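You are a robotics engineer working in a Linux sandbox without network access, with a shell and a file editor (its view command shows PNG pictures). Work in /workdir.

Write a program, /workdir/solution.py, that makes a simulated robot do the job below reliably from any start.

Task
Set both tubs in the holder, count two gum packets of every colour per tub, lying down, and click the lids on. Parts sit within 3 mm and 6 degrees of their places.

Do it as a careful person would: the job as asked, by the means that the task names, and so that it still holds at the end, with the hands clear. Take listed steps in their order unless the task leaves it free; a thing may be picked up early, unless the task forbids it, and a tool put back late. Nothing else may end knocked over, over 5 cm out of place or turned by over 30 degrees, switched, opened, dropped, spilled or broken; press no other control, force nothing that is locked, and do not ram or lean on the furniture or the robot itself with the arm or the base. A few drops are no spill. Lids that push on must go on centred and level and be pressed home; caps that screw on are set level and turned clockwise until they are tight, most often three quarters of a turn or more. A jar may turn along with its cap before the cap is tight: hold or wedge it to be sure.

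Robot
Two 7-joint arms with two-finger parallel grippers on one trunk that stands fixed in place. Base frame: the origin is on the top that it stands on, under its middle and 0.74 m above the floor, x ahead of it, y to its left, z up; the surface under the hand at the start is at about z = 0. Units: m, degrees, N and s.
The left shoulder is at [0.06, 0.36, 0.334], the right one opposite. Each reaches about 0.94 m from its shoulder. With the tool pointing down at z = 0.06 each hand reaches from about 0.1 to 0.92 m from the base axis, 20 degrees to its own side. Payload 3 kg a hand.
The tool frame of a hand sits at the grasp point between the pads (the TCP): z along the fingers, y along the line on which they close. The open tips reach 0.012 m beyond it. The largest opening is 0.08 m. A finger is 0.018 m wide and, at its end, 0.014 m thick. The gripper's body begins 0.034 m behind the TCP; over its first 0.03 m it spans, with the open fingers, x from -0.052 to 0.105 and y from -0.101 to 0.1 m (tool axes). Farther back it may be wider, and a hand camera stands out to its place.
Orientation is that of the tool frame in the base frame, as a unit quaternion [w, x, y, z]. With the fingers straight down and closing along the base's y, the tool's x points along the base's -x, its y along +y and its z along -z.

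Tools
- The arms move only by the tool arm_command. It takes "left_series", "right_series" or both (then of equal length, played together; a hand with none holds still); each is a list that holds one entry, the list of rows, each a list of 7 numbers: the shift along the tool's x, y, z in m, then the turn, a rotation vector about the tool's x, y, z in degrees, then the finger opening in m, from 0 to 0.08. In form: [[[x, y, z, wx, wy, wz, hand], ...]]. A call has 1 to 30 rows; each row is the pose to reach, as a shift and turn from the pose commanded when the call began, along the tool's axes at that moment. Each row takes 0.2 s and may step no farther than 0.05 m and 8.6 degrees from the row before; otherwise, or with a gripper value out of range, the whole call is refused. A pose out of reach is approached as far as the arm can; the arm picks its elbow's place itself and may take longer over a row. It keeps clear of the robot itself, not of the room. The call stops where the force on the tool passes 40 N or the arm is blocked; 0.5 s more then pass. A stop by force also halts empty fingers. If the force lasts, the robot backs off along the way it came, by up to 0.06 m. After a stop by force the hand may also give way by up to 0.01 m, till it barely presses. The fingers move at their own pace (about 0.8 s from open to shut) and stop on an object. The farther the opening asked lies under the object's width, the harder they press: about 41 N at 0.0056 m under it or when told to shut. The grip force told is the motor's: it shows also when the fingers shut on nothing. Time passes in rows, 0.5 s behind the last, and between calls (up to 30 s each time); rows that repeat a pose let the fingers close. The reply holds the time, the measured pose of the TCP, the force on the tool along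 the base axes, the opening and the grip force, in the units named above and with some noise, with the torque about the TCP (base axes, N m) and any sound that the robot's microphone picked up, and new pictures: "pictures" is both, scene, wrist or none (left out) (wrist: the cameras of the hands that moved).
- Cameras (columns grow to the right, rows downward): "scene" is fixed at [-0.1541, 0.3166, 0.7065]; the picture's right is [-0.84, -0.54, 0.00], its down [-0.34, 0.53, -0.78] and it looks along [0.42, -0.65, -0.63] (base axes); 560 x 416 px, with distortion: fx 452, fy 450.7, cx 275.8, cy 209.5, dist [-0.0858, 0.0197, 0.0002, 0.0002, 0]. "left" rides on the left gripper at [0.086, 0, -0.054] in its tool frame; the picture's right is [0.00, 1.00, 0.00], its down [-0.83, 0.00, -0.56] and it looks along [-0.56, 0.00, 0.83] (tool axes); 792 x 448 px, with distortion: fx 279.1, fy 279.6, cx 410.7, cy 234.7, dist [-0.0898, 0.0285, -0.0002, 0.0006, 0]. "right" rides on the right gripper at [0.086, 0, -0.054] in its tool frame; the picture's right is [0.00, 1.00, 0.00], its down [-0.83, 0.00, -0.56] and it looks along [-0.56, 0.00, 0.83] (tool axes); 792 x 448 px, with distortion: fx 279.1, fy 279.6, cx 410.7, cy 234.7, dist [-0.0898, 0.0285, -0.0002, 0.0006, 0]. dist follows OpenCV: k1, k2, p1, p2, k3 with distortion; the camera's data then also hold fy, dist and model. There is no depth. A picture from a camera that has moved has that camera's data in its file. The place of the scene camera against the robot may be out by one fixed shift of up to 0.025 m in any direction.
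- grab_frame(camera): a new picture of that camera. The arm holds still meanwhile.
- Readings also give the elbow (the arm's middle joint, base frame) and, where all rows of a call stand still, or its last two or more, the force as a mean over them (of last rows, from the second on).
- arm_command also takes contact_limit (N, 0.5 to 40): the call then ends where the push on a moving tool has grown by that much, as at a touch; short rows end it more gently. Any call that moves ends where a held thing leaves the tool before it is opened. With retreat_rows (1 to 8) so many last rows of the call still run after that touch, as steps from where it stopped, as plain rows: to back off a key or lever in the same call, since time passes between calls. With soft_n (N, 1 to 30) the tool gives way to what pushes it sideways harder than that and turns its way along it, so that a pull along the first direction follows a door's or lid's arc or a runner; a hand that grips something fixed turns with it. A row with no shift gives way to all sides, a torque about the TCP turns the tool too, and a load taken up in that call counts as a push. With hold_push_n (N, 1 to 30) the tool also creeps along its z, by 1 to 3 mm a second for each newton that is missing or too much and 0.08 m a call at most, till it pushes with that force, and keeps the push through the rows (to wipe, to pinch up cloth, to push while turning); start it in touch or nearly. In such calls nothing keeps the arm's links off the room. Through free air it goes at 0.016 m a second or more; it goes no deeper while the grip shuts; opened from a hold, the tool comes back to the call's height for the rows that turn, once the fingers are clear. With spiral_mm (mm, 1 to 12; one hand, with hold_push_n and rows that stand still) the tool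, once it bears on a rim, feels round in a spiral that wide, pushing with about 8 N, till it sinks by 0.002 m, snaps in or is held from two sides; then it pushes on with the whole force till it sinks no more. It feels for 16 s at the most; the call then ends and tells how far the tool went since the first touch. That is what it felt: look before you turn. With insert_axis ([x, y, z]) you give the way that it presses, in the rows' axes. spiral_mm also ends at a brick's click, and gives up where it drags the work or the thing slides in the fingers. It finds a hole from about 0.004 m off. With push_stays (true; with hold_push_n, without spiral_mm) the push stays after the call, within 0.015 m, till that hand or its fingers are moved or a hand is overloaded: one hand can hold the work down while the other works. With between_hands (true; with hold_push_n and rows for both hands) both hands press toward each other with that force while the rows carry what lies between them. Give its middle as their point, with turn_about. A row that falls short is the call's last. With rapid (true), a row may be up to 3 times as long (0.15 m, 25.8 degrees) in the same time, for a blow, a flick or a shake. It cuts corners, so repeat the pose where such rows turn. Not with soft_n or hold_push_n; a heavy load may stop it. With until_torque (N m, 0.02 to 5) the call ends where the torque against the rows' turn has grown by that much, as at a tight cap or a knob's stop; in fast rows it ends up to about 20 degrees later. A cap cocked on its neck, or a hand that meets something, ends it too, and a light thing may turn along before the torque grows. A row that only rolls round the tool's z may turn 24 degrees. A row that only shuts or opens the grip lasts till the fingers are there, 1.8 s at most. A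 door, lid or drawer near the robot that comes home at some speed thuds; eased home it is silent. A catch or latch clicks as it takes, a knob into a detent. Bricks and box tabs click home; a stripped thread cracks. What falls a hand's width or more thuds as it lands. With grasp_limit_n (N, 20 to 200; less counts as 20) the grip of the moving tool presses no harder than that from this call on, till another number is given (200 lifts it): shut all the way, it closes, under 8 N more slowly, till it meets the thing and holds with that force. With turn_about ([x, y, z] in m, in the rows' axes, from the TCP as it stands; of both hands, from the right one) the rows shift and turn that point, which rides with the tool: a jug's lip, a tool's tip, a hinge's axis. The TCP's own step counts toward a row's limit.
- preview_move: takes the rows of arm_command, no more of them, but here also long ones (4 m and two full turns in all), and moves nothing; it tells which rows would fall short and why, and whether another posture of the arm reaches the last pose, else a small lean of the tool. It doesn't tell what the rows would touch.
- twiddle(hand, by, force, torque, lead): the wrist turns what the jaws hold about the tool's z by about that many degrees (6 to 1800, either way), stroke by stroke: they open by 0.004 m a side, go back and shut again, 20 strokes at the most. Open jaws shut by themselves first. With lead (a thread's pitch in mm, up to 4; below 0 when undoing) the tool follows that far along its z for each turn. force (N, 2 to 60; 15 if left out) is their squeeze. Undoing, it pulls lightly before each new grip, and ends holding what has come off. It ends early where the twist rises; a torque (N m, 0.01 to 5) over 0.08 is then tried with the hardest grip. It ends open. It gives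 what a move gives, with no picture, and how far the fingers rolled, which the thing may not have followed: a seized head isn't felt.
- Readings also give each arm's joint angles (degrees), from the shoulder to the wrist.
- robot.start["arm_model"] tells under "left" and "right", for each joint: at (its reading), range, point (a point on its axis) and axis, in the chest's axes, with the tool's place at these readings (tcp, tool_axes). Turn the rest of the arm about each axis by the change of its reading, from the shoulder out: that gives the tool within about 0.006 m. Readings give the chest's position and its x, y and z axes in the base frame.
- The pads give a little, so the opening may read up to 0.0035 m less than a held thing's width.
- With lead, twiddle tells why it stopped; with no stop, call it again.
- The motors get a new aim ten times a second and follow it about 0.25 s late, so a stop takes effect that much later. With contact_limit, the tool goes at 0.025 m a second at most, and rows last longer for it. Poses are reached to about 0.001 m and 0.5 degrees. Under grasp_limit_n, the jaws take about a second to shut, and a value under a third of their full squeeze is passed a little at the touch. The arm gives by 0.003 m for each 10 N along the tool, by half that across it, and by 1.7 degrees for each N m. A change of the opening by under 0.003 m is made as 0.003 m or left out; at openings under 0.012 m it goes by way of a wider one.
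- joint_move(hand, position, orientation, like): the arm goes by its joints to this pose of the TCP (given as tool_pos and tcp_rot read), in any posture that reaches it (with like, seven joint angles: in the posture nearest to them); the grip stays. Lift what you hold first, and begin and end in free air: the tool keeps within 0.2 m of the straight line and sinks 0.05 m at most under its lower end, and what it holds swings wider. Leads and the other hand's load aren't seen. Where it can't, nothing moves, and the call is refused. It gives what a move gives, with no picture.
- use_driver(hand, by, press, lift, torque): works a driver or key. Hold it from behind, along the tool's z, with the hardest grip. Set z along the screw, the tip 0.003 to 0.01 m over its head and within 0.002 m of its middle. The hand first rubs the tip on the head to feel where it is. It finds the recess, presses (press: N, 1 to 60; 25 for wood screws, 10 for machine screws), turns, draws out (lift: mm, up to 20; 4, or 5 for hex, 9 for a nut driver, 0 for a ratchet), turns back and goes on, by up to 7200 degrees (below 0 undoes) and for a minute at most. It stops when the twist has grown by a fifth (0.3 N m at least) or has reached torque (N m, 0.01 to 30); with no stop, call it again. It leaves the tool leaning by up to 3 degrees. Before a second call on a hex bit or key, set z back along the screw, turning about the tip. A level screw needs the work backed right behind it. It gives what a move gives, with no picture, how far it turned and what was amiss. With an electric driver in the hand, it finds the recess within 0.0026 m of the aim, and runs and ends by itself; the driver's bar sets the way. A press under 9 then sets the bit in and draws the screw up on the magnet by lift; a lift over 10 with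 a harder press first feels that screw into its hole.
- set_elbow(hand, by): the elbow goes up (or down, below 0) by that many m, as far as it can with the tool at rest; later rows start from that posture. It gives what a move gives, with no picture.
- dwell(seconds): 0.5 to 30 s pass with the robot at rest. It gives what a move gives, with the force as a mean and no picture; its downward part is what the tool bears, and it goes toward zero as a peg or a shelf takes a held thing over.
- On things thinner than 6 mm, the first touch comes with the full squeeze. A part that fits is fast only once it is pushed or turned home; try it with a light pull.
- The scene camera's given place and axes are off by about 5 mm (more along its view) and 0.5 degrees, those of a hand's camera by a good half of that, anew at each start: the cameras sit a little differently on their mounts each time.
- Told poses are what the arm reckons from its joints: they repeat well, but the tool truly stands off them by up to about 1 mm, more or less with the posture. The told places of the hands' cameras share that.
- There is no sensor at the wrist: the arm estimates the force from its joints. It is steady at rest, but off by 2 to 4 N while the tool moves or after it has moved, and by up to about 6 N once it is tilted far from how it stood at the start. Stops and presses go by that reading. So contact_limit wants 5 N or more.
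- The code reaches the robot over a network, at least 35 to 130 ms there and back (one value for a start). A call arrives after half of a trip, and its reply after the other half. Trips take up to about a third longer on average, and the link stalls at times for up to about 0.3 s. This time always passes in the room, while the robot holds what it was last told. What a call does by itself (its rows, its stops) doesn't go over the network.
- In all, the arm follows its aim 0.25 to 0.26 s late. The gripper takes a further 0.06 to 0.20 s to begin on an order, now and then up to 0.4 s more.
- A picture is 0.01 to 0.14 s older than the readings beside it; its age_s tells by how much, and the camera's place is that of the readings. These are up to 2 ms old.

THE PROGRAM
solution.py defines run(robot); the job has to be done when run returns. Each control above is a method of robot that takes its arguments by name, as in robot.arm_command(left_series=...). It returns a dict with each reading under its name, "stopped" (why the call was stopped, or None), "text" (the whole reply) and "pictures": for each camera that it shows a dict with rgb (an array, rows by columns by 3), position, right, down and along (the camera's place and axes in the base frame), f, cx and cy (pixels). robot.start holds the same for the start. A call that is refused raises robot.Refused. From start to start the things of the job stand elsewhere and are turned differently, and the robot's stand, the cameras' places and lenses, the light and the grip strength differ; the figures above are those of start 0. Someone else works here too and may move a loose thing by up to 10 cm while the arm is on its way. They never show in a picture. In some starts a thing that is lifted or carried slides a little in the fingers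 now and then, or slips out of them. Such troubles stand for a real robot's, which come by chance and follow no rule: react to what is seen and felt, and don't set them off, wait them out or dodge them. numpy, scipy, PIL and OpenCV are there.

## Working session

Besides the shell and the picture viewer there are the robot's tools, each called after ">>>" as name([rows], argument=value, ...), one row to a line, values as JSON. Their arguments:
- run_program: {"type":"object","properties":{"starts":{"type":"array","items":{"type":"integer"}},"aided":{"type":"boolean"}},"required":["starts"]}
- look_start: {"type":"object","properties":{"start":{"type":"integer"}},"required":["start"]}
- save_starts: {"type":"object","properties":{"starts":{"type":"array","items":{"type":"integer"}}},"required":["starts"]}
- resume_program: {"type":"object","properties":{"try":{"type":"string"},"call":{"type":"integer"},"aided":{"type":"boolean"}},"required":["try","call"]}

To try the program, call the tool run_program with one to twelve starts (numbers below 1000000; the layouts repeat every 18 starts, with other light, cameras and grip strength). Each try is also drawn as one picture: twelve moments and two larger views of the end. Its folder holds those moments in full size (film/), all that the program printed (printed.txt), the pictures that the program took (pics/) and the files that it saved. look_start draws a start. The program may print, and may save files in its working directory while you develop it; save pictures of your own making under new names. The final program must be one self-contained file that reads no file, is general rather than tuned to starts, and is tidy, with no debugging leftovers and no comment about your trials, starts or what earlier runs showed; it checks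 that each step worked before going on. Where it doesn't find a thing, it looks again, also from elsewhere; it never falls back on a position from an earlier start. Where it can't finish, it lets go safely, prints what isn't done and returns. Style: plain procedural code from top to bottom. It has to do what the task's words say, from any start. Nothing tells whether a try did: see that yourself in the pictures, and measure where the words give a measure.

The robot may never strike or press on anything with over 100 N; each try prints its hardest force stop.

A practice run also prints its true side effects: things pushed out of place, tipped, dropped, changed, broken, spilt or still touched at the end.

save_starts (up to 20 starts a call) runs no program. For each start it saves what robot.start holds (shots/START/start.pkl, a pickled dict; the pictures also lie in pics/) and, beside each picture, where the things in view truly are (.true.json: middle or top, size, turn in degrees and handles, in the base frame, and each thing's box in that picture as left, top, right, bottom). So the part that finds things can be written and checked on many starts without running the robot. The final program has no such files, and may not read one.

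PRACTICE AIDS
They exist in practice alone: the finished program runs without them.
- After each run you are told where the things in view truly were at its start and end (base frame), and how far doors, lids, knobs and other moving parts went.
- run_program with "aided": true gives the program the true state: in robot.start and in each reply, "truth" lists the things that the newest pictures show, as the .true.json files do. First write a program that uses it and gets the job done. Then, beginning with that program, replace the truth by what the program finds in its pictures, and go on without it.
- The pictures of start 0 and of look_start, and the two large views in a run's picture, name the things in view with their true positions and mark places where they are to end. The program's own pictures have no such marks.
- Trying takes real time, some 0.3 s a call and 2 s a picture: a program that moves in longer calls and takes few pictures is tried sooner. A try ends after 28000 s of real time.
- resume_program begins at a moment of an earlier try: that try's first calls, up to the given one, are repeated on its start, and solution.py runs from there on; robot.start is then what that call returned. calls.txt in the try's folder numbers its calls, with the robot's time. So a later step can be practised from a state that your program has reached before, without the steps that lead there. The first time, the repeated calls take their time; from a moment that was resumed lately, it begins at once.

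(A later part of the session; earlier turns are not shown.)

```bash
cd /workdir; cat dev/head.py dev/geo.py dev/kin1.py
```

```text
import heapq

import cv2
import numpy as np
from numpy.linalg import inv, norm
from scipy.ndimage import gaussian_filter
from scipy.optimize import least_squares
from scipy.spatial.transform import Rotation


# ---------------------------------------------------------------- poses and shapes

def frame(axis="z", degrees=0.0, shift=(0, 0, 0)):
    angle = np.radians(np.asarray(degrees, float))
    pose = np.zeros(angle.shape + (4, 4)) + np.eye(4)
    i, j = {"x": (1, 2), "y": (2, 0), "z": (0, 1)}[axis]
    pose[..., i, i] = pose[..., j, j] = np.cos(angle)
    pose[..., j, i] = np.sin(angle)
    pose[..., i, j] = -np.sin(angle)
    pose[..., :3, 3] = shift
    return pose


def moved(x=0.0, y=0.0, z=0.0):
    return frame(shift=(x, y, z))


def down(z, turn=0.0, pitch=0.0, roll=0.0, x=0.0, y=0.0):
    """A tool pose with the fingers pointing down, or leaning from there by pitch and roll."""
    return frame("z", turn, (x, y, z)) @ frame("y", 180 + pitch) @ frame("x", roll)


def apply(pose, points):
    return np.asarray(points) @ pose[:3, :3].T + pose[:3, 3]


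def nudge(change):
    """A change of pose, given as a shift in mm and a rotation vector in degrees."""
    pose = moved(*np.asarray(change[:3]) / 1000)
    pose[:3, :3] = cv2.Rodrigues(np.radians(np.asarray(change[3:], float)))[0]
    return pose


def difference(start, end):
    """The nudge that leads from one pose to the other."""
    change = inv(start) @ end
    return np.r_[change[:3, 3] * 1000, Rotation.from_matrix(change[:3, :3]).as_rotvec(degrees=True)]


def between(start, end, count):
    return [start @ nudge(difference(start, end) * k / count) for k in range(1, count + 1)]


def apart(a, b):
    return float(np.linalg.norm((a - b)[:2, 3]))


def levelled(pose, z=0.0):
    return frame("z", np.degrees(np.arctan2(pose[1, 0], pose[0, 0])), (*pose[:2, 3], z))


def tipped(pose):
    return pose[2, 2] < 0.7


def turned_like(pose, other):
    """All the things look the same after half a turn: the one of the two poses that is nearer to the other."""
    return pose if pose[:3, 0] @ other[:3, 0] >= 0 else pose @ frame("z", 180)


def block(length, width, low, high, corner=0.0):
    turn = np.radians((0, 30, 60, 90) if corner else (0,))
    arc = np.c_[length / 2 - corner + corner * np.cos(turn), width / 2 - corner + corner * np.sin(turn)]
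    return np.array([(x * i, y * j, z) for x, y in arc for i in (1, -1) for j in (1, -1) for z in {low, high}])


def corners(box):
    pose, half = box
    return apply(pose, block(2 * half[0], 2 * half[1], -half[2], half[2]))


# ---------------------------------------------------------------- the robot's build

HANDS = ("right", "left")
OTHER = {"left": "right", "right": "left"}
ARM_FOOT = {"left": np.array([0.06, 0.36, 0.001]), "right": np.array([0.06, -0.36, 0.001])}
LINK_A = (0, 0, 0, 0.0825, -0.0825, 0, 0.088)
LINK_D = (0.333, 0, 0.316, 0, 0.384, 0, 0)
LINK_TWIST = (0, -90, 90, 90, -90, 90, 90)
WRIST_TO_TCP = 0.207
JOINT_SIGN = {"left": np.array([-1, 1, -1, -1, -1, -1, -1]), "right": np.array([1, 1, 1, -1, 1, -1, 1])}
JOINT_ZERO = {"left": np.array([0, 0, 0, 0, 0, 180, -45]), "right": np.array([0, 0, 0, 0, 0, 180, 45])}
JOINT_LOW = np.array([-164, -99, -164, 6, -164, -33, -209])
JOINT_HIGH = np.array([164, 99, 164, 174, 164, 179, 119])
PARKED = np.array([-150.0, 4, 50, 130, 3, 47, -10])

# Balls that cover the robot: (link,) middle, radius. Those of the elbow and of the feet include the room that is needed round them.
ARM_BALLS = np.array([
    (1, 0, -0.06, 0, 0.065), (1, 0, -0.02, -0.07, 0.06), (1, 0, 0, -0.12, 0.06), (1, 0, 0, -0.16, 0.06),
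    (2, 0, 0, 0.06, 0.065), (2, 0, -0.07, 0.03, 0.06), (2, 0, -0.15, 0, 0.06),
    (3, 0, 0, -0.08, 0.06), (3, 0.04, 0.03, -0.03, 0.06), (3, 0.0825, 0.055, 0, 0.06),
    (4, 0, 0, 0.055, 0.09), (4, -0.04, 0.04, 0.03, 0.06), (4, -0.0825, 0.09, 0, 0.06),
    (5, 0, 0, -0.23, 0.06), (5, 0, 0.04, -0.17, 0.05), (5, 0, 0.07, -0.11, 0.04), (5, 0, 0.08, -0.055, 0.045), (5, 0, 0.075, 0, 0.055),
    (6, 0, 0, 0, 0.055), (6, 0.045, 0, 0, 0.05), (6, 0.088, 0.035, 0, 0.05), (6, 0.088, -0.02, 0, 0.05), (7, 0, 0, 0.075, 0.047),
    (8, 0, -0.07, -0.09, 0.03), (8, 0, 0, -0.09, 0.03), (8, 0, 0.07, -0.09, 0.03), (8, 0.087, 0, -0.056, 0.02)])
UPPER_ARM, FOREARM = slice(0, 7), slice(15, None)
HAND_BALLS = np.array([(x, y, -0.046, 0.012) for x in (-0.011, 0.011) for y in np.linspace(-0.09, 0.09, 15)]
                      + [(0, y, z, 0.033) for z in (-0.075, -0.115) for y in np.linspace(-0.07, 0.07, 6)]
                      + [(0.087, 0, -0.056, 0.022), (0.066, 0, -0.08, 0.016), (0.046, 0, -0.1, 0.016)])
FINGER_BALLS = np.array([(x, y, z, r) for x in (-0.003, 0.003) for y, z, r in ((0.007, 0.005, 0.007), (0.009, -0.008, 0.009), (0.013, -0.023, 0.012))])
FOOT_BALLS = np.array([(foot[0] + x, foot[1], z, r) for foot in ARM_FOOT.values() for x, z, r in (
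    (0.002, 0.01, 0.104), (0.002, 0.04, 0.104), (0.002, 0.07, 0.097), (0.002, 0.1, 0.097), (0.002, 0.13, 0.079),
    (0, 0.16, 0.056), (0, 0.19, 0.056), (0, 0.22, 0.056), (-0.07, 0.05, 0.09))])
PALM = np.array([(0, y, -0.04) for y in np.linspace(-0.05, 0.05, 5)])
FOOT_TOPS = np.array([(*foot[:2], 0.15) for foot in ARM_FOOT.values()])
MAST_BOXES = [(moved(0, 0.003, 0.06), np.array([0.045, 0.045, 0.06])), (moved(-0.01, 0.003, 0.13), np.array([0.088, 0.028, 0.022])),
              (frame("y", -11.7, (-0.088, 0.01, 0.55)), np.array([0.025, 0.025, 0.45]))]
FOOT_BOXES = [(moved(foot[0] + x, foot[1], z), half) for foot in ARM_FOOT.values()
              for x, z, half in ((-0.04, 0.02, (0.113, 0.09, 0.02)), (0, 0.17, (0.06, 0.06, 0.17)))]
CAMERA = (0.086, 0, -0.054)
OPEN_PAD = np.array([(x, y, z) for x in (-9.45, 9.45) for y in (41, 48.93) for z in (-4.85, 9.1)]) / 1000
FINGER_PROFILE = ((0, 0.0105), (0.011, 0.0105), (0.027, -0.036), (0.002, -0.036), (0, -0.006))


# ---------------------------------------------------------------- the things of the job
# A thing's frame lies under its middle, with x along its length.

ROW = ("green", "green", "orange", "orange", "purple", "purple", "white", "white")
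FLAT = tuple("flat " + colour for colour in ROW)
PACKETS = ROW + FLAT
POCKETS = (moved(0.052, 0, 0.008), moved(-0.052, 0, 0.008))
HOLDER_TABS = np.array([0.134, 0.012, 0.02])
SLOTS = [frame("z", 90, (x, y, 0.0085)) for x in (-0.069, -0.023, 0.023, 0.069) for y in (-0.039, 0.039)]
PACKET_LIFT = 0.013
# The order in which the packets go in, and the strokes along the tub (mm) with which each pushes the others into the row.
FILLING = [ROW[k] for k in (0, 1, 2, 7, 6, 5, 3, 4)]
STROKES = ((5.5,), (-5.5, 8.3), (-5.5, 8.3), (-5.5, 8.3, -8.3), (5.5, -8.3), (5.5, -8.3), (5.5, -8.3, 5.3), (-5.5,))
SWING = 0.35
LID_ON_TUB = moved(z=0.0585)
CARD_FACE = np.array([(x, y, z) for x, z in ((-0.06, 0.001), (0.087, 0.266)) for y in (0.21, -0.21)])
CARD_FOOT = np.r_[CARD_FACE[:2], CARD_FACE[:2] + (0.196, 0, 0)]
PACKET = np.r_[block(0.04, 0.001, 0.001, 0.02), block(0.032, 0.005, 0.002, 0.019), block(0.025, 0.0076, 0.004, 0.017)]
LABEL = (block(0.06, 0.04, 0.016, 0.016), (-2, 0, 0))
MOUTH = (block(0.073, 0.053, 0.066, 0.066, 0.003), (15, 15, 0))
CLUTTER_HEIGHT = 0.16
WORK_AREA = (-0.04, 0.72, -0.95, 1.15)

# look, levels, quantile, window, band: how a thing shows on a chart of the table. outlines: its shapes, each with the
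# step in colour from outside to inside. top: the outline that tells its top. least, close, loose: how well it has to fit.
MODELS = {
    "card": {"size": (0.12, 0.42, 0.266), "look": "card", "levels": (0.005,), "quantile": 0.3, "band": 0.04, "least": 0.42,
             "sides": 3, "yaws": np.arange(-12, 12.1, 2), "reaches": (14, 8, 4, 2), "outlines": [(CARD_FACE, (-6, -6, 3))]},
    "rack": {"size": (0.188, 0.146, 0.014), "look": "wood", "levels": (0.01,), "quantile": 0.5, "band": 0.04, "least": 0.45, "close": 0.45,
             "outlines": [(np.r_[block(0.188, 0.146, 0, 0.008), block(0.188, 0.128, 0, 0.014)], (10, 10, 0))]},
    "holder": {"size": (0.212, 0.086, 0.02), "look": "wood", "levels": (0.012,), "quantile": 0.5, "band": 0.03, "least": 0.45, "close": 0.45,
               "outlines": [(block(0.212, 0.086, 0, 0.02), (10, 10, 0))]},
    "lid": {"size": (0.078, 0.058, 0.016), "look": "red", "levels": (0.014,), "quantile": 0.5, "band": 0.009, "least": 0.48, "close": 0.5, "loose": 0.7,
            "outlines": [(block(0.078, 0.058, 0.0075, 0.0155, 0.005), (2, 0, 0)), LABEL], "top": LABEL},
    "tub": {"size": (0.078, 0.058, 0.066), "look": "clear", "levels": (0.005, 0.06), "quantile": 0.35, "window": 0.25, "band": 0.025, "top": MOUTH,
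            "least": 0.25, "close": 0.4, "loose": 0.4, "turns": (0, 90), "reaches": (14, 8, 4, 2), "outlines": [(block(0.078, 0.058, 0.002, 0.066, 0.004), (-15, -15, 0))]},
    "clutter": {"size": (0.03, 0.03), "look": "odd", "levels": (0.02,), "quantile": 0.3, "window": 0.4},
    **{lie + colour: {"size": size, "look": colour, "levels": levels, "quantile": 0.3, "band": 0.004,
                      "least": 0.35, "close": 0.28, "loose": 0.52, "outlines": [(shape, edge)]}
       for colour, edge in (("green", (-2, 0, 0)), ("orange", (0, 2, 0)), ("purple", (0, -2.5, 0)), ("white", (-4, -6, 0)))
       for lie, size, levels, shape in (("", (0.046, 0.008, 0.021), (0.004, 0.017), PACKET),
                                        ("flat ", (0.046, 0.021, 0.008), (0.004,), PACKET[:, [0, 2, 1]] + (0, -0.0105, 0.004)))},
}
ON_TABLE = (30, 30, 0, 0, 0, 20)
ANY_WAY = (20, 20, 20, 15, 15, 15)
SIDEWAYS = (0, 1, 0, 0, 0, 1)
ATTITUDES = [frame("z", yaw) @ frame(axis, tilt) for axis, tilts in (("x", (0, 30, 60, 90)), ("y", (30, 60, 90)))
             for tilt in tilts for yaw in range(0, 360 if tilt % 90 else 180, 30)]
# The ways in which a thing is set down, each a turn farther from standing. A lid that is let go aslant falls the right way up.
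LIES = {"tub": (frame(), frame("y", 90), frame("x", 90), frame("y", 180)), "lid": (frame(), frame("y", 70), frame("y", 180))}
SURVEYS = ((0.36, 22), (0.3, 35), (0.42, 10))
# Shifts (mm, along and across) at which a tub is tried in its pocket.
POCKET_TRIES = sorted(((along, across) for along in (0, 2.5, -2.5, 5, -5) for across in (0, 1.5, -1.5)), key=lambda mm: np.hypot(mm[0], 3 * mm[1]))
HOVER = 0.14
READY = 0.034
SLID = ("lid", "rack")
# What each kind of thing may come to lie on when it falls.
BEDS = {"lid": ("rack", "holder", "tub"), **dict.fromkeys(ROW + ("tub",), ("rack", "holder"))}
EASY, HARD = 15, 25

# What the program has found out so far.
LINK = {}
ARMS = {hand: {"order": 0.08, "load": None, "refused": [], "barred": [], "offset": np.eye(4)} for hand in HANDS}
MOUNT = {}
UNBENT = {}
TABLE_TONE = {}
THINGS = []
FIXED = []


# ---------------------------------------------------------------- the arms' joints

def link_step(k, angle):
    return frame("x", LINK_TWIST[k], (LINK_A[k], 0, 0)) @ frame("z", angle, (0, 0, LINK_D[k]))


def flange_to_tool(hand):
    return frame("z", 180 - JOINT_ZERO[hand][6], (0, 0, WRIST_TO_TCP))


def link_frames(hand, joints):
    angles = np.atleast_2d(joints) * JOINT_SIGN[hand] + JOINT_ZERO[hand]
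    frames = [np.broadcast_to(moved(*ARM_FOOT[hand]), (len(angles), 4, 4))]
    for k in range(7):
        frames.append(frames[-1] @ link_step(k, angles[:, k]))
    frames.append(frames[-1] @ flange_to_tool(hand))
    return frames


def postures(hand, tool, rolls=None):
    """All joint angles that give this tool pose, for a sweep of the last joint."""
    rolls = np.arange(-204.0, 115, 3) if rolls is None else np.atleast_1d(rolls)
    q7 = np.repeat(rolls, 2) * JOINT_SIGN[hand][6] + JOINT_ZERO[hand][6]
    wrist = tool @ np.linalg.inv(flange_to_tool(hand)) @ np.linalg.inv(link_step(6, q7))
    back = ARM_FOOT[hand] + (0, 0, LINK_D[0]) - wrist[:, :3, 3]
    back = np.einsum("nji,nj->ni", wrist[:, :3, :3], back)
    upper, fore, offset = LINK_D[2], LINK_D[4], LINK_A[3]
    a, b = np.hypot(upper, offset), np.hypot(fore, offset)
    with np.errstate(invalid="ignore"):
        inner = np.arccos((a * a + b * b - (back ** 2).sum(1)) / (2 * a * b))
        q4 = inner - np.pi - np.arctan2(offset, upper) - np.arctan2(offset, fore)
        along = -fore - upper * np.cos(q4) + offset * np.sin(q4)
        across = offset - offset * np.cos(q4) - upper * np.sin(q4)
        spread = np.arccos(along / np.hypot(back[:, 0], back[:, 1]))
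    q6 = np.arctan2(back[:, 0], back[:, 1]) + spread * np.tile([1, -1], len(rolls))
    q5 = np.arctan2(back[:, 2] * across, (back[:, 0] * np.cos(q6) - back[:, 1] * np.sin(q6)) * across)
    ok = np.isfinite(q5)
    q4, q5, q6 = np.degrees([q4[ok], q5[ok], q6[ok]])
    R = wrist[ok, :3, :3] @ (link_step(3, q4) @ link_step(4, q5) @ link_step(5, q6))[:, :3, :3].transpose(0, 2, 1)
    found = []
    for s in (1, -1):
        q1, q2, q3 = np.degrees([np.arctan2(s * R[:, 1, 2], s * R[:, 0, 2]), s * np.arccos(np.clip(R[:, 2, 2], -1, 1)),
                                 np.arctan2(s * R[:, 2, 1], -s * R[:, 2, 0])])
        found.append(np.stack([q1, q2, q3, q4, q5, q6, q7[ok]], 1))
    joints = (np.concatenate(found) - JOINT_ZERO[hand]) * JOINT_SIGN[hand]
    middle = (JOINT_LOW + JOINT_HIGH) / 2
    joints = (joints - middle + 180) % 360 - 180 + middle
    return joints[((joints > JOINT_LOW) & (joints < JOINT_HIGH)).all(1)]
```

```bash
cd /workdir; cat dev/see.py
```

```text
# ---------------------------------------------------------------- pictures

def make_view(hand, picture, tool, opening):
    """A picture as log colours (red/green, green/blue, lightness), with its camera."""
    eye = moved(*picture["position"])
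    eye[:3, :3] = Rotation.from_matrix(np.array([picture[k] for k in ("right", "down", "along")]).T).as_matrix()
    light = np.log(cv2.GaussianBlur(picture["rgb"].astype(np.float32), (0, 0), 0.8) + 4)
    tone = np.dstack([light[..., 0] - light[..., 1], light[..., 1] - light[..., 2], light.mean(2)])
    return {"hand": hand, "eye": eye, "tool": tool, "opening": opening, "tone": tone, "dist": picture["dist"],
            "focus": np.array([picture["f"], picture["fy"]]), "middle": np.array([picture["cx"], picture["cy"]])}


def eye_of(view):
    return view["eye"] @ MOUNT[view["hand"]]


def bearings(view, points):
    local = apply(inv(eye_of(view)), points)
    return (local[..., :2] / np.maximum(local[..., 2:], 1e-3)).clip(-9, 9)


def pixels(view, points):
    x, y = np.moveaxis(bearings(view, points), -1, 0)
    k1, k2, p1, p2, k3 = view["dist"]
    r = x * x + y * y
    gain = 1 + r * (k1 + r * (k2 + r * k3))
    bent = np.stack([x * gain + 2 * p1 * x * y + p2 * (r + 2 * x * x), y * gain + p1 * (r + 2 * y * y) + 2 * p2 * x * y], -1)
    return (bent * view["focus"] + view["middle"]).clip(-9999, 9999)


def tones(view, at):
    """Colours at these pixels, relative to the bare table; NaN where the picture shows nothing."""
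    flat = at.reshape(-1, at.shape[-2], 2).astype(np.float32)
    if flat.size == 0:
        return np.zeros(at.shape[:-1] + (3,))
    found = cv2.remap(view["tone"], flat[..., 0], flat[..., 1], cv2.INTER_LINEAR, borderValue=(np.nan,) * 3)
    return found.reshape(at.shape[:-1] + (3,)) - TABLE_TONE[view["hand"]]


def unbent(view):
    """For each pixel, where it would lie in a wide picture without distortion."""
    if view["hand"] not in UNBENT:
        height, width = view["tone"].shape[:2]
        matrix = np.c_[np.r_[np.diag(view["focus"]), [(0, 0)]], np.r_[view["middle"], 1]]
        at = grid(np.arange(width), np.arange(height))[..., :2].transpose(1, 0, 2).reshape(-1, 1, 2)
        flat = cv2.undistortPoints(at, matrix, np.array(view["dist"], float)).reshape(height, width, 2)
        UNBENT[view["hand"]] = (flat * 300 + (700, 450)).astype(np.float32)
    return UNBENT[view["hand"]]


def without(view, solids, grow=3):
    """The view with these convex solids (each given by its corners) blanked out."""
    hidden = np.zeros((900, 1400), np.uint8)
    for points in solids:
        edges = (points[:, None, None] + (points - points[:, None])[:, :, None] * np.linspace(0, 0.5, 8)[:, None]).reshape(-1, 3)
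        local = apply(inv(eye_of(view)), edges)
        ahead = local[local[:, 2] > 0.02]
        if len(ahead):
            cv2.fillConvexPoly(hidden, cv2.convexHull((ahead[:, :2] / ahead[:, 2:] * 300 + (700, 450)).round().astype(np.int32)), 1)
    hidden = cv2.dilate(cv2.remap(hidden, unbent(view), None, cv2.INTER_NEAREST), np.ones((2 * grow + 1,) * 2, np.uint8))
    return {**view, "tone": np.where(hidden[..., None] > 0, np.float32("nan"), view["tone"])}


def without_hand(view):
    half = view["opening"] / 2
    finger = np.array([(x, half + y, z) for x in (-0.0105, 0.0105) for y, z in FINGER_PROFILE])
    view = without(view, [apply(view["tool"], finger * (1, side, 1)) for side in (1, -1)], 2)
    view["tone"][int(pixels(view, apply(view["tool"], (0.02, 0, -0.034)))[1]) - 12:] = np.nan
    return view


def bare(view):
    """The view without the robot."""
    return without(without_hand(view), [corners(box) for box in MAST_BOXES + FOOT_BOXES])


# ---------------------------------------------------------------- outlines

def match_outline(view, pose, shape, cue, reach):
    """Looks for the edge of a convex shape in the picture, within reach pixels of where the pose puts it."""
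    flat = bearings(view, apply(pose, shape))
    hull = cv2.convexHull(flat.astype(np.float32), returnPoints=False)[:, 0]
    points, along = [], []
    for i, j in zip(hull, np.roll(hull, -1)):
        count = int(min(norm(flat[j] - flat[i]) * view["focus"][0] / 3, 60))
        points += [shape[i] + (shape[j] - shape[i]) * k / (count + 1) for k in range(1, count + 1)]
        along += [(shape[j] - shape[i]) * 1e-3] * count
    points, along = np.reshape(points, (-1, 3)), np.reshape(along, (-1, 3))
    at = pixels(view, apply(pose, points))
    ahead = pixels(view, apply(pose, points + along)) - at
    ahead /= norm(ahead, axis=1, keepdims=True) + 1e-12
    inward = np.c_[-ahead[:, 1], ahead[:, 0]]
    steps = np.arange(-reach - 2, reach + 2.1, 0.5)
    profile = sum(tones(view, (at + side * ahead)[:, None] + steps[:, None] * inward[:, None]) for side in (-1.5, 0, 1.5)) @ cue / 3
    rise = profile[:, 6:] - profile[:, :-6]
    seen = np.isfinite(rise).all(1)
    points, at, inward, rise = points[seen], at[seen], inward[seen], rise[seen]
    steps = steps[3:-3]
    peak = np.argmax((rise * (1 - 0.3 * (steps / reach) ** 2))[:, 1:-1], 1) + 1
    before, top, after = (rise[np.arange(len(peak)), peak + k] for k in (-1, 0, 1))
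    offset = steps[peak] + 0.25 * ((after - before) / np.maximum(2 * top - before - after, 1e-6)).clip(-1, 1)
    return {"view": view, "points": points, "inward": inward, "target": at + offset[:, None] * inward, "weight": top.clip(0, 1)}


def misses(match, pose):
    return ((pixels(match["view"], apply(pose, match["points"])) - match["target"]) * match["inward"]).sum(1)


def fit_outline(views, pose, outlines, freedom=ON_TABLE, reaches=(8, 4, 2)):
    """Moves the pose till its outlines lie on the pictures' edges; also gives the share of them that does."""
    free = np.flatnonzero(freedom)
    spread = np.array(freedom, float)[free]
    change = np.zeros(len(free))

    pivot = levelled(pose @ moved(*outlines[0][0].mean(0)))
    pivot[2, 3] = apply(pose, outlines[0][0])[:, 2].mean()
    held = inv(pivot) @ pose

    def posed(change):
        return pivot @ nudge(np.eye(6)[:, free] @ change) @ held

    for reach in reaches:
        matches = [match_outline(view, posed(change), shape, np.array(cue), reach) for view in views for shape, cue in outlines]
        matches = [match for match in matches if len(match["points"])]
        if sum(len(match["points"]) for match in matches) < 12:
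            return pose, 0.0
        change = least_squares(lambda c: np.concatenate([misses(m, posed(c)) * m["weight"] for m in matches] + [c / spread]),
                               change, loss="cauchy", f_scale=max(reach / 4, 0.5), xtol=1e-3, ftol=1e-4).x
    good = [m["weight"] * (abs(misses(m, posed(change))) < 1.2) for m in matches]
    return posed(change), float(np.concatenate(good).mean())


def pad_matches(views, reach):
    """The outer edges of the wide open finger pads."""
    matches = [match_outline(view, view["tool"], OPEN_PAD * (1, side, 1), np.array([0, 0, -2.5]), reach) for view in views for side in (1, -1)]
    return [{**match, "weight": match["weight"] * (abs(match["points"][:, 1]) > 0.042)} for match in matches]


def fit_pads(hand, views, change):
    """Moves the camera on its mount, from this change on, till the pads' edges fit; also gives how well they do."""
    def errors(change):
        MOUNT[hand] = nudge(change)
        return np.concatenate([misses(m, m["view"]["tool"]) * m["weight"] for m in pads] + [change / (2.5, 2.5, 2.5, 0.03, 0.03, 0.1)])

    for reach in (10, 4, 2):
        MOUNT[hand] = nudge(change)
        pads = pad_matches(views, reach)
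        change = least_squares(errors, change, loss="soft_l1", xtol=1e-2, ftol=1e-3).x
    MOUNT[hand] = nudge(change)
    return change, sum((m["weight"] * (abs(misses(m, m["view"]["tool"])) < 1)).sum() for m in pads)


def calibrate(hand, views):
    """Finds roughly how the camera sits on its mount from the finger pads, and the table's colour in it."""
    views = [view for view in views if view["hand"] == hand]
    TABLE_TONE[hand] = np.zeros(3)
    fits = [fit_pads(hand, views, np.array([x, y, z, 0, 0, 0.0])) for x in (-4, 0, 4) for y in (-4, 0, 4) for z in (-6, 0, 6)]
    MOUNT[hand] = nudge(max(fits, key=lambda fit: fit[1])[0])
    top = grid(np.arange(0.12, 0.45, 0.01), np.arange(-0.45, 0.6, 0.01))
    TABLE_TONE[hand] = np.nanmedian([tones(view, pixels(view, top)) for view in views], axis=(0, 1, 2))


def calibrate_finely(hand, views, pose, others):
    """Fits the camera's mount together with the holder's pose, to views of it from several sides; gives that pose."""
    (shape, cue), = MODELS["holder"]["outlines"]
    change = np.r_[difference(np.eye(4), MOUNT[hand]), 0, 0, 0]

    def posed(change):
        MOUNT[hand] = nudge(change[:6])
        return pose @ frame("z", change[8], (*change[6:8] / 1000, 0))

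    def errors(change):
        holder = posed(change)
        return np.concatenate([misses(m, holder) * m["weight"] for m in edges] + [misses(m, m["view"]["tool"]) * m["weight"] for m in pads]
                              + [change / (2.5, 2.5, 2.5, 0.2, 0.2, 0.2, 30, 30, 20)])

    for reach in (14, 8, 4, 2):
        edges = [match_outline(without(bare(view), others), posed(change), shape, np.array(cue), reach) for view in views]
        pads = pad_matches(views[:2], 3)
        change = least_squares(errors, change, loss="cauchy", f_scale=max(reach / 4, 0.7)).x
    return posed(change)


# ---------------------------------------------------------------- searching the table

def grid(xs, ys, z=0.0):
    return np.stack(np.meshgrid(xs, ys, [z], indexing="ij"), -1)[:, :, 0]


def likeness(tone, look):
    """0 to 1: how much a colour, taken relative to the table, is that of a kind of thing."""
    red, yellow, light = np.moveaxis(tone, -1, 0)
    value = {
        "wood": lambda: 4 * abs(red) + 4 * yellow.clip(0) + 2 * (-yellow - 0.15).clip(0),
        "clear": lambda: np.minimum(np.minimum(-11 * (red + yellow), 4 + 15 * np.minimum(red, yellow)), 3 + 4 * light),
        "card": lambda: np.maximum(-7 * (red + yellow), 6 * abs(red) - 0.3),
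        "red": lambda: np.minimum(2 * red - 0.5, 2 - 3 * abs(yellow)),
        "green": lambda: -2.5 * red - 0.4,
        "orange": lambda: 2.5 * yellow - 0.7,
        "purple": lambda: np.minimum(-2.5 * yellow - 0.4, 5 * red),
        "white": lambda: np.minimum(np.minimum(-7 * yellow, 1.5 - 5 * abs(red + 0.04)), 1.2 + 3 * light),
        "odd": lambda: np.maximum(np.maximum(5 * red + 2 * yellow.clip(0), -3 * red), -2 * light - 1.0),
    }[look]()
    return value.clip(0, 1)


def against_surround(layer, step, window):
    """Takes the slowly changing colour of the light out of a chart of the table."""
    skip = max(int(window / 9 / step), 1)
    coarse = np.pad(layer[::skip, ::skip], ((4, 4), (4, 4), (0, 0)), constant_values=np.nan)
    around = np.lib.stride_tricks.sliding_window_view(coarse, (9, 9), (0, 1))
    usual = np.nan_to_num(quantile(np.moveaxis(around.reshape(*around.shape[:3], 81), -1, 0), 0.5))
    return layer - cv2.resize(usual.clip((-0.15, -0.2, -0.8), (0.15, 0.2, 0.8)), layer.shape[1::-1])


def quantile(layers, share):
    """That quantile of the layers that hold a value, place by place."""
    rank = (np.maximum(np.isfinite(layers).sum(0) - 1, 0) * share).astype(int)
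    return np.take_along_axis(np.sort(layers, 0), rank[None], 0)[0]


def chart_of(views, model, area):
    """The table from above, showing how much each place looks like the model in the views."""
    step = min(min(model["size"][:2]) / 8, 0.003)
    xs, ys = np.arange(area[0], area[1], step), np.arange(area[2], area[3], step)
    layers = [tones(view, pixels(view, grid(xs, ys, z))) for view in views for z in model["levels"]]
    if "window" in model:
        layers = [against_surround(layer, step, model["window"]) for layer in layers]
    chart = quantile(likeness(np.array(layers), model["look"]), model["quantile"])
    return np.nan_to_num(chart).astype(np.float32), xs, ys, step


def search(views, model, area):
    """Poses at which a rectangle of the model's size and look stands out from the table, the best first."""
    chart, xs, ys, step = chart_of(views, model, area)
    half, band = np.array(model["size"][:2]) / 2, model["band"]
    span = int((np.hypot(*half) + 0.012) / step) + 1
    offsets = grid(*[np.arange(-span, span + 1) * step] * 2)
    yaws, scores = model.get("yaws", np.arange(-90, 90, 7.5)), []
    for yaw in yaws:
        local = apply(frame("z", -yaw), offsets)[..., :2]
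        sides = []
        for axis, sign in ((0, -1), (1, 1), (1, -1), (0, 1))[:model.get("sides", 4)]:
            out = sign * local[..., axis] - half[axis]
            beside = abs(local[..., 1 - axis]) < half[1 - axis]
            inner, outer = beside & (out < 0) & (out > -band), beside & (out > 0.002) & (out < 0.012)
            sides.append(cv2.filter2D(chart, -1, (inner / inner.sum() - outer / outer.sum()).astype(np.float32)))
        scores.append(0.6 * np.mean(sides, 0) + 0.4 * np.min(sides, 0))
    best, turn = np.max(scores, 0), np.argmax(scores, 0)
    found = []
    while len(found) < 6 and best.max() > 0.12:
        i, j = np.unravel_index(best.argmax(), best.shape)
        found.append((frame("z", yaws[turn[i, j]], (xs[i], ys[j], 0)), float(best[i, j])))
        best[np.hypot(*np.meshgrid(xs - xs[i], ys - ys[j], indexing="ij")) < max(half[1], 0.015)] = 0
    return found


def nearest(views, pose, count=3):
    return sorted(views, key=lambda view: norm(view["eye"][:3, 3] - pose[:3, 3]))[:count]


def find(views, kind, area=WORK_AREA):
    """All things of a kind that the views show standing on the table, the surest first."""
    model, found = MODELS[kind], []
    for guess, score in search(views, model, area):
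        fits = [fit_outline(nearest(views, guess), guess @ frame("z", turn), model["outlines"], reaches=model.get("reaches", (8, 4, 2)))
                for turn in model.get("turns", (0,))]
        pose, support = max(fits, key=lambda fit: fit[1])
        found.append({"kind": kind, "pose": pose, "sure": (support + score) / 2})
    kept = []
    for thing in sorted(found, key=lambda thing: -thing["sure"]):
        if thing["sure"] > model["least"] and all(apart(thing["pose"], other["pose"]) > max(model["size"][1] * 0.8, 0.015) for other in kept):
            kept.append(thing)
    return kept


def lumps(views, model, area):
    """The middles of the lumps of space that have the model's look from nearly all sides, the likeliest first."""
    heights, width = np.arange(0.004, 0.11, 0.006), np.median(model["size"])
    charts = [chart_of(views, {**model, "levels": (z,), "quantile": 0.25}, area) for z in heights]
    _, xs, ys, step = charts[0]
    space = np.array([grid(xs, ys, z) for z in heights])
    filled = gaussian_filter(np.array([chart[0] for chart in charts]), width / np.array([0.024, 2.2 * step, 2.2 * step]), mode="constant")
    found = []
    while len(found) < 3 and filled.max() > 0.02:
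        found.append(moved(*space[np.unravel_index(filled.argmax(), filled.shape)]))
        filled[norm(space[..., :2] - found[-1][:2, 3], axis=-1) < 1.1 * width] = 0
    return found


def top_shown(views, kind, pose):
    """How well the pictures bear out that the thing's top is where this pose has it. A label that faces down can't show."""
    if "top" not in MODELS[kind]:
        return pose[2, 2]
    if kind == "lid" and pose[2, 2] < -0.5:
        return 0.35
    return fit_outline(views, pose, [MODELS[kind]["top"]], (1,) * 6, (4, 2))[1] + 0.05 * pose[2, 2]


def fit_any_way(views, kind, middle):
    """The thing of this kind that is at about this place, however it lies; None if there is none."""
    outline = MODELS[kind]["outlines"][:1]
    centre = moved(*outline[0][0].mean(0))
    fits = sorted((fit_outline(views, middle @ turn @ inv(centre), outline, ANY_WAY, (20, 10, 4)) for turn in ATTITUDES), key=lambda fit: -fit[1])
    pose, support = max((fit_outline(views, pose, outline, ANY_WAY) for pose, _ in fits[:4]), key=lambda fit: fit[1])
    pose = max((pose, pose @ centre @ frame("x", 180) @ inv(centre)), key=lambda pose: top_shown(views, kind, pose))
    if support < MODELS[kind]["loose"] or kind in PACKETS and tipped(pose):
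        return None
    thing = {"kind": kind, "pose": pose, "sure": support}
    if lies_flat(thing):
        settle(thing)
    elif kind in PACKETS:
        thing["pose"] = levelled(pose @ centre, max((pose @ centre)[2, 3] - centre[2, 3], 0))
    return thing


def solid(thing):
    """The corners of the room that a thing takes up."""
    if thing["kind"] == "card":
        return apply(thing["pose"], np.r_[CARD_FACE, CARD_FOOT])
    length, width, height = MODELS[thing["kind"]]["size"]
    return apply(thing["pose"], block(length, width, 0, 0.029 if thing["kind"] == "rack" else height))


def clutter(views):
    """Tall boxes round whatever else stands on the table."""
    chart, xs, ys, step = chart_of(views, MODELS["clutter"], (0.1,) + WORK_AREA[1:])
    covered = cv2.morphologyEx((chart > 0.5).astype(np.uint8), cv2.MORPH_OPEN, np.ones((5, 5), np.uint8))
    boxes = []
    for contour in cv2.findContours(covered, cv2.RETR_EXTERNAL, cv2.CHAIN_APPROX_SIMPLE)[0]:
        (x, y), size, yaw = cv2.minAreaRect(np.c_[xs[contour[:, 0, 1]], ys[contour[:, 0, 0]]].astype(np.float32))
        boxes.append((frame("z", yaw, (x, y, CLUTTER_HEIGHT / 2)), np.r_[np.array(size) / 2 + 0.008, CLUTTER_HEIGHT / 2]))
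    return boxes


def colour_at(views, pose):
    """The colour of the packet that stands at this pose, or None."""
    points = apply(pose, [(x, 0, z) for x in np.linspace(-0.014, 0.014, 8) for z in (0.013, 0.018)])
    seen = np.concatenate([tones(view, pixels(view, points)) for view in views])
    seen = seen[np.isfinite(seen[:, 0])]
    shares = {colour: likeness(seen, colour).sum() / max(len(seen), 6) for colour in ROW}
    best = max(shares, key=shares.get)
    return best if shares[best] > 0.3 else None


def clear_entry(view, pose, guess):
    """The place along a tub (mm), as near to the guess as may be, where a packet clears those that are in it."""
    along = np.arange(-12, 12.1, 0.5)
    seen = np.nan_to_num(tones(view, pixels(view, apply(pose, grid((guess + along) / 1000, np.arange(-0.012, 0.0121, 0.002), 0.015)))))
    taken = np.median(norm(seen - np.median(seen[abs(along) <= 1.5], 0), axis=2), 1) > 0.2
    low, high = max(along[taken & (along < -1.5)], default=-12), min(along[taken & (along > 1.5)], default=12)
    middle = (low + high) / 2
    return np.clip(guess + np.clip(0, min(low + 6, middle), max(high - 6, middle)), -8, 8)
```

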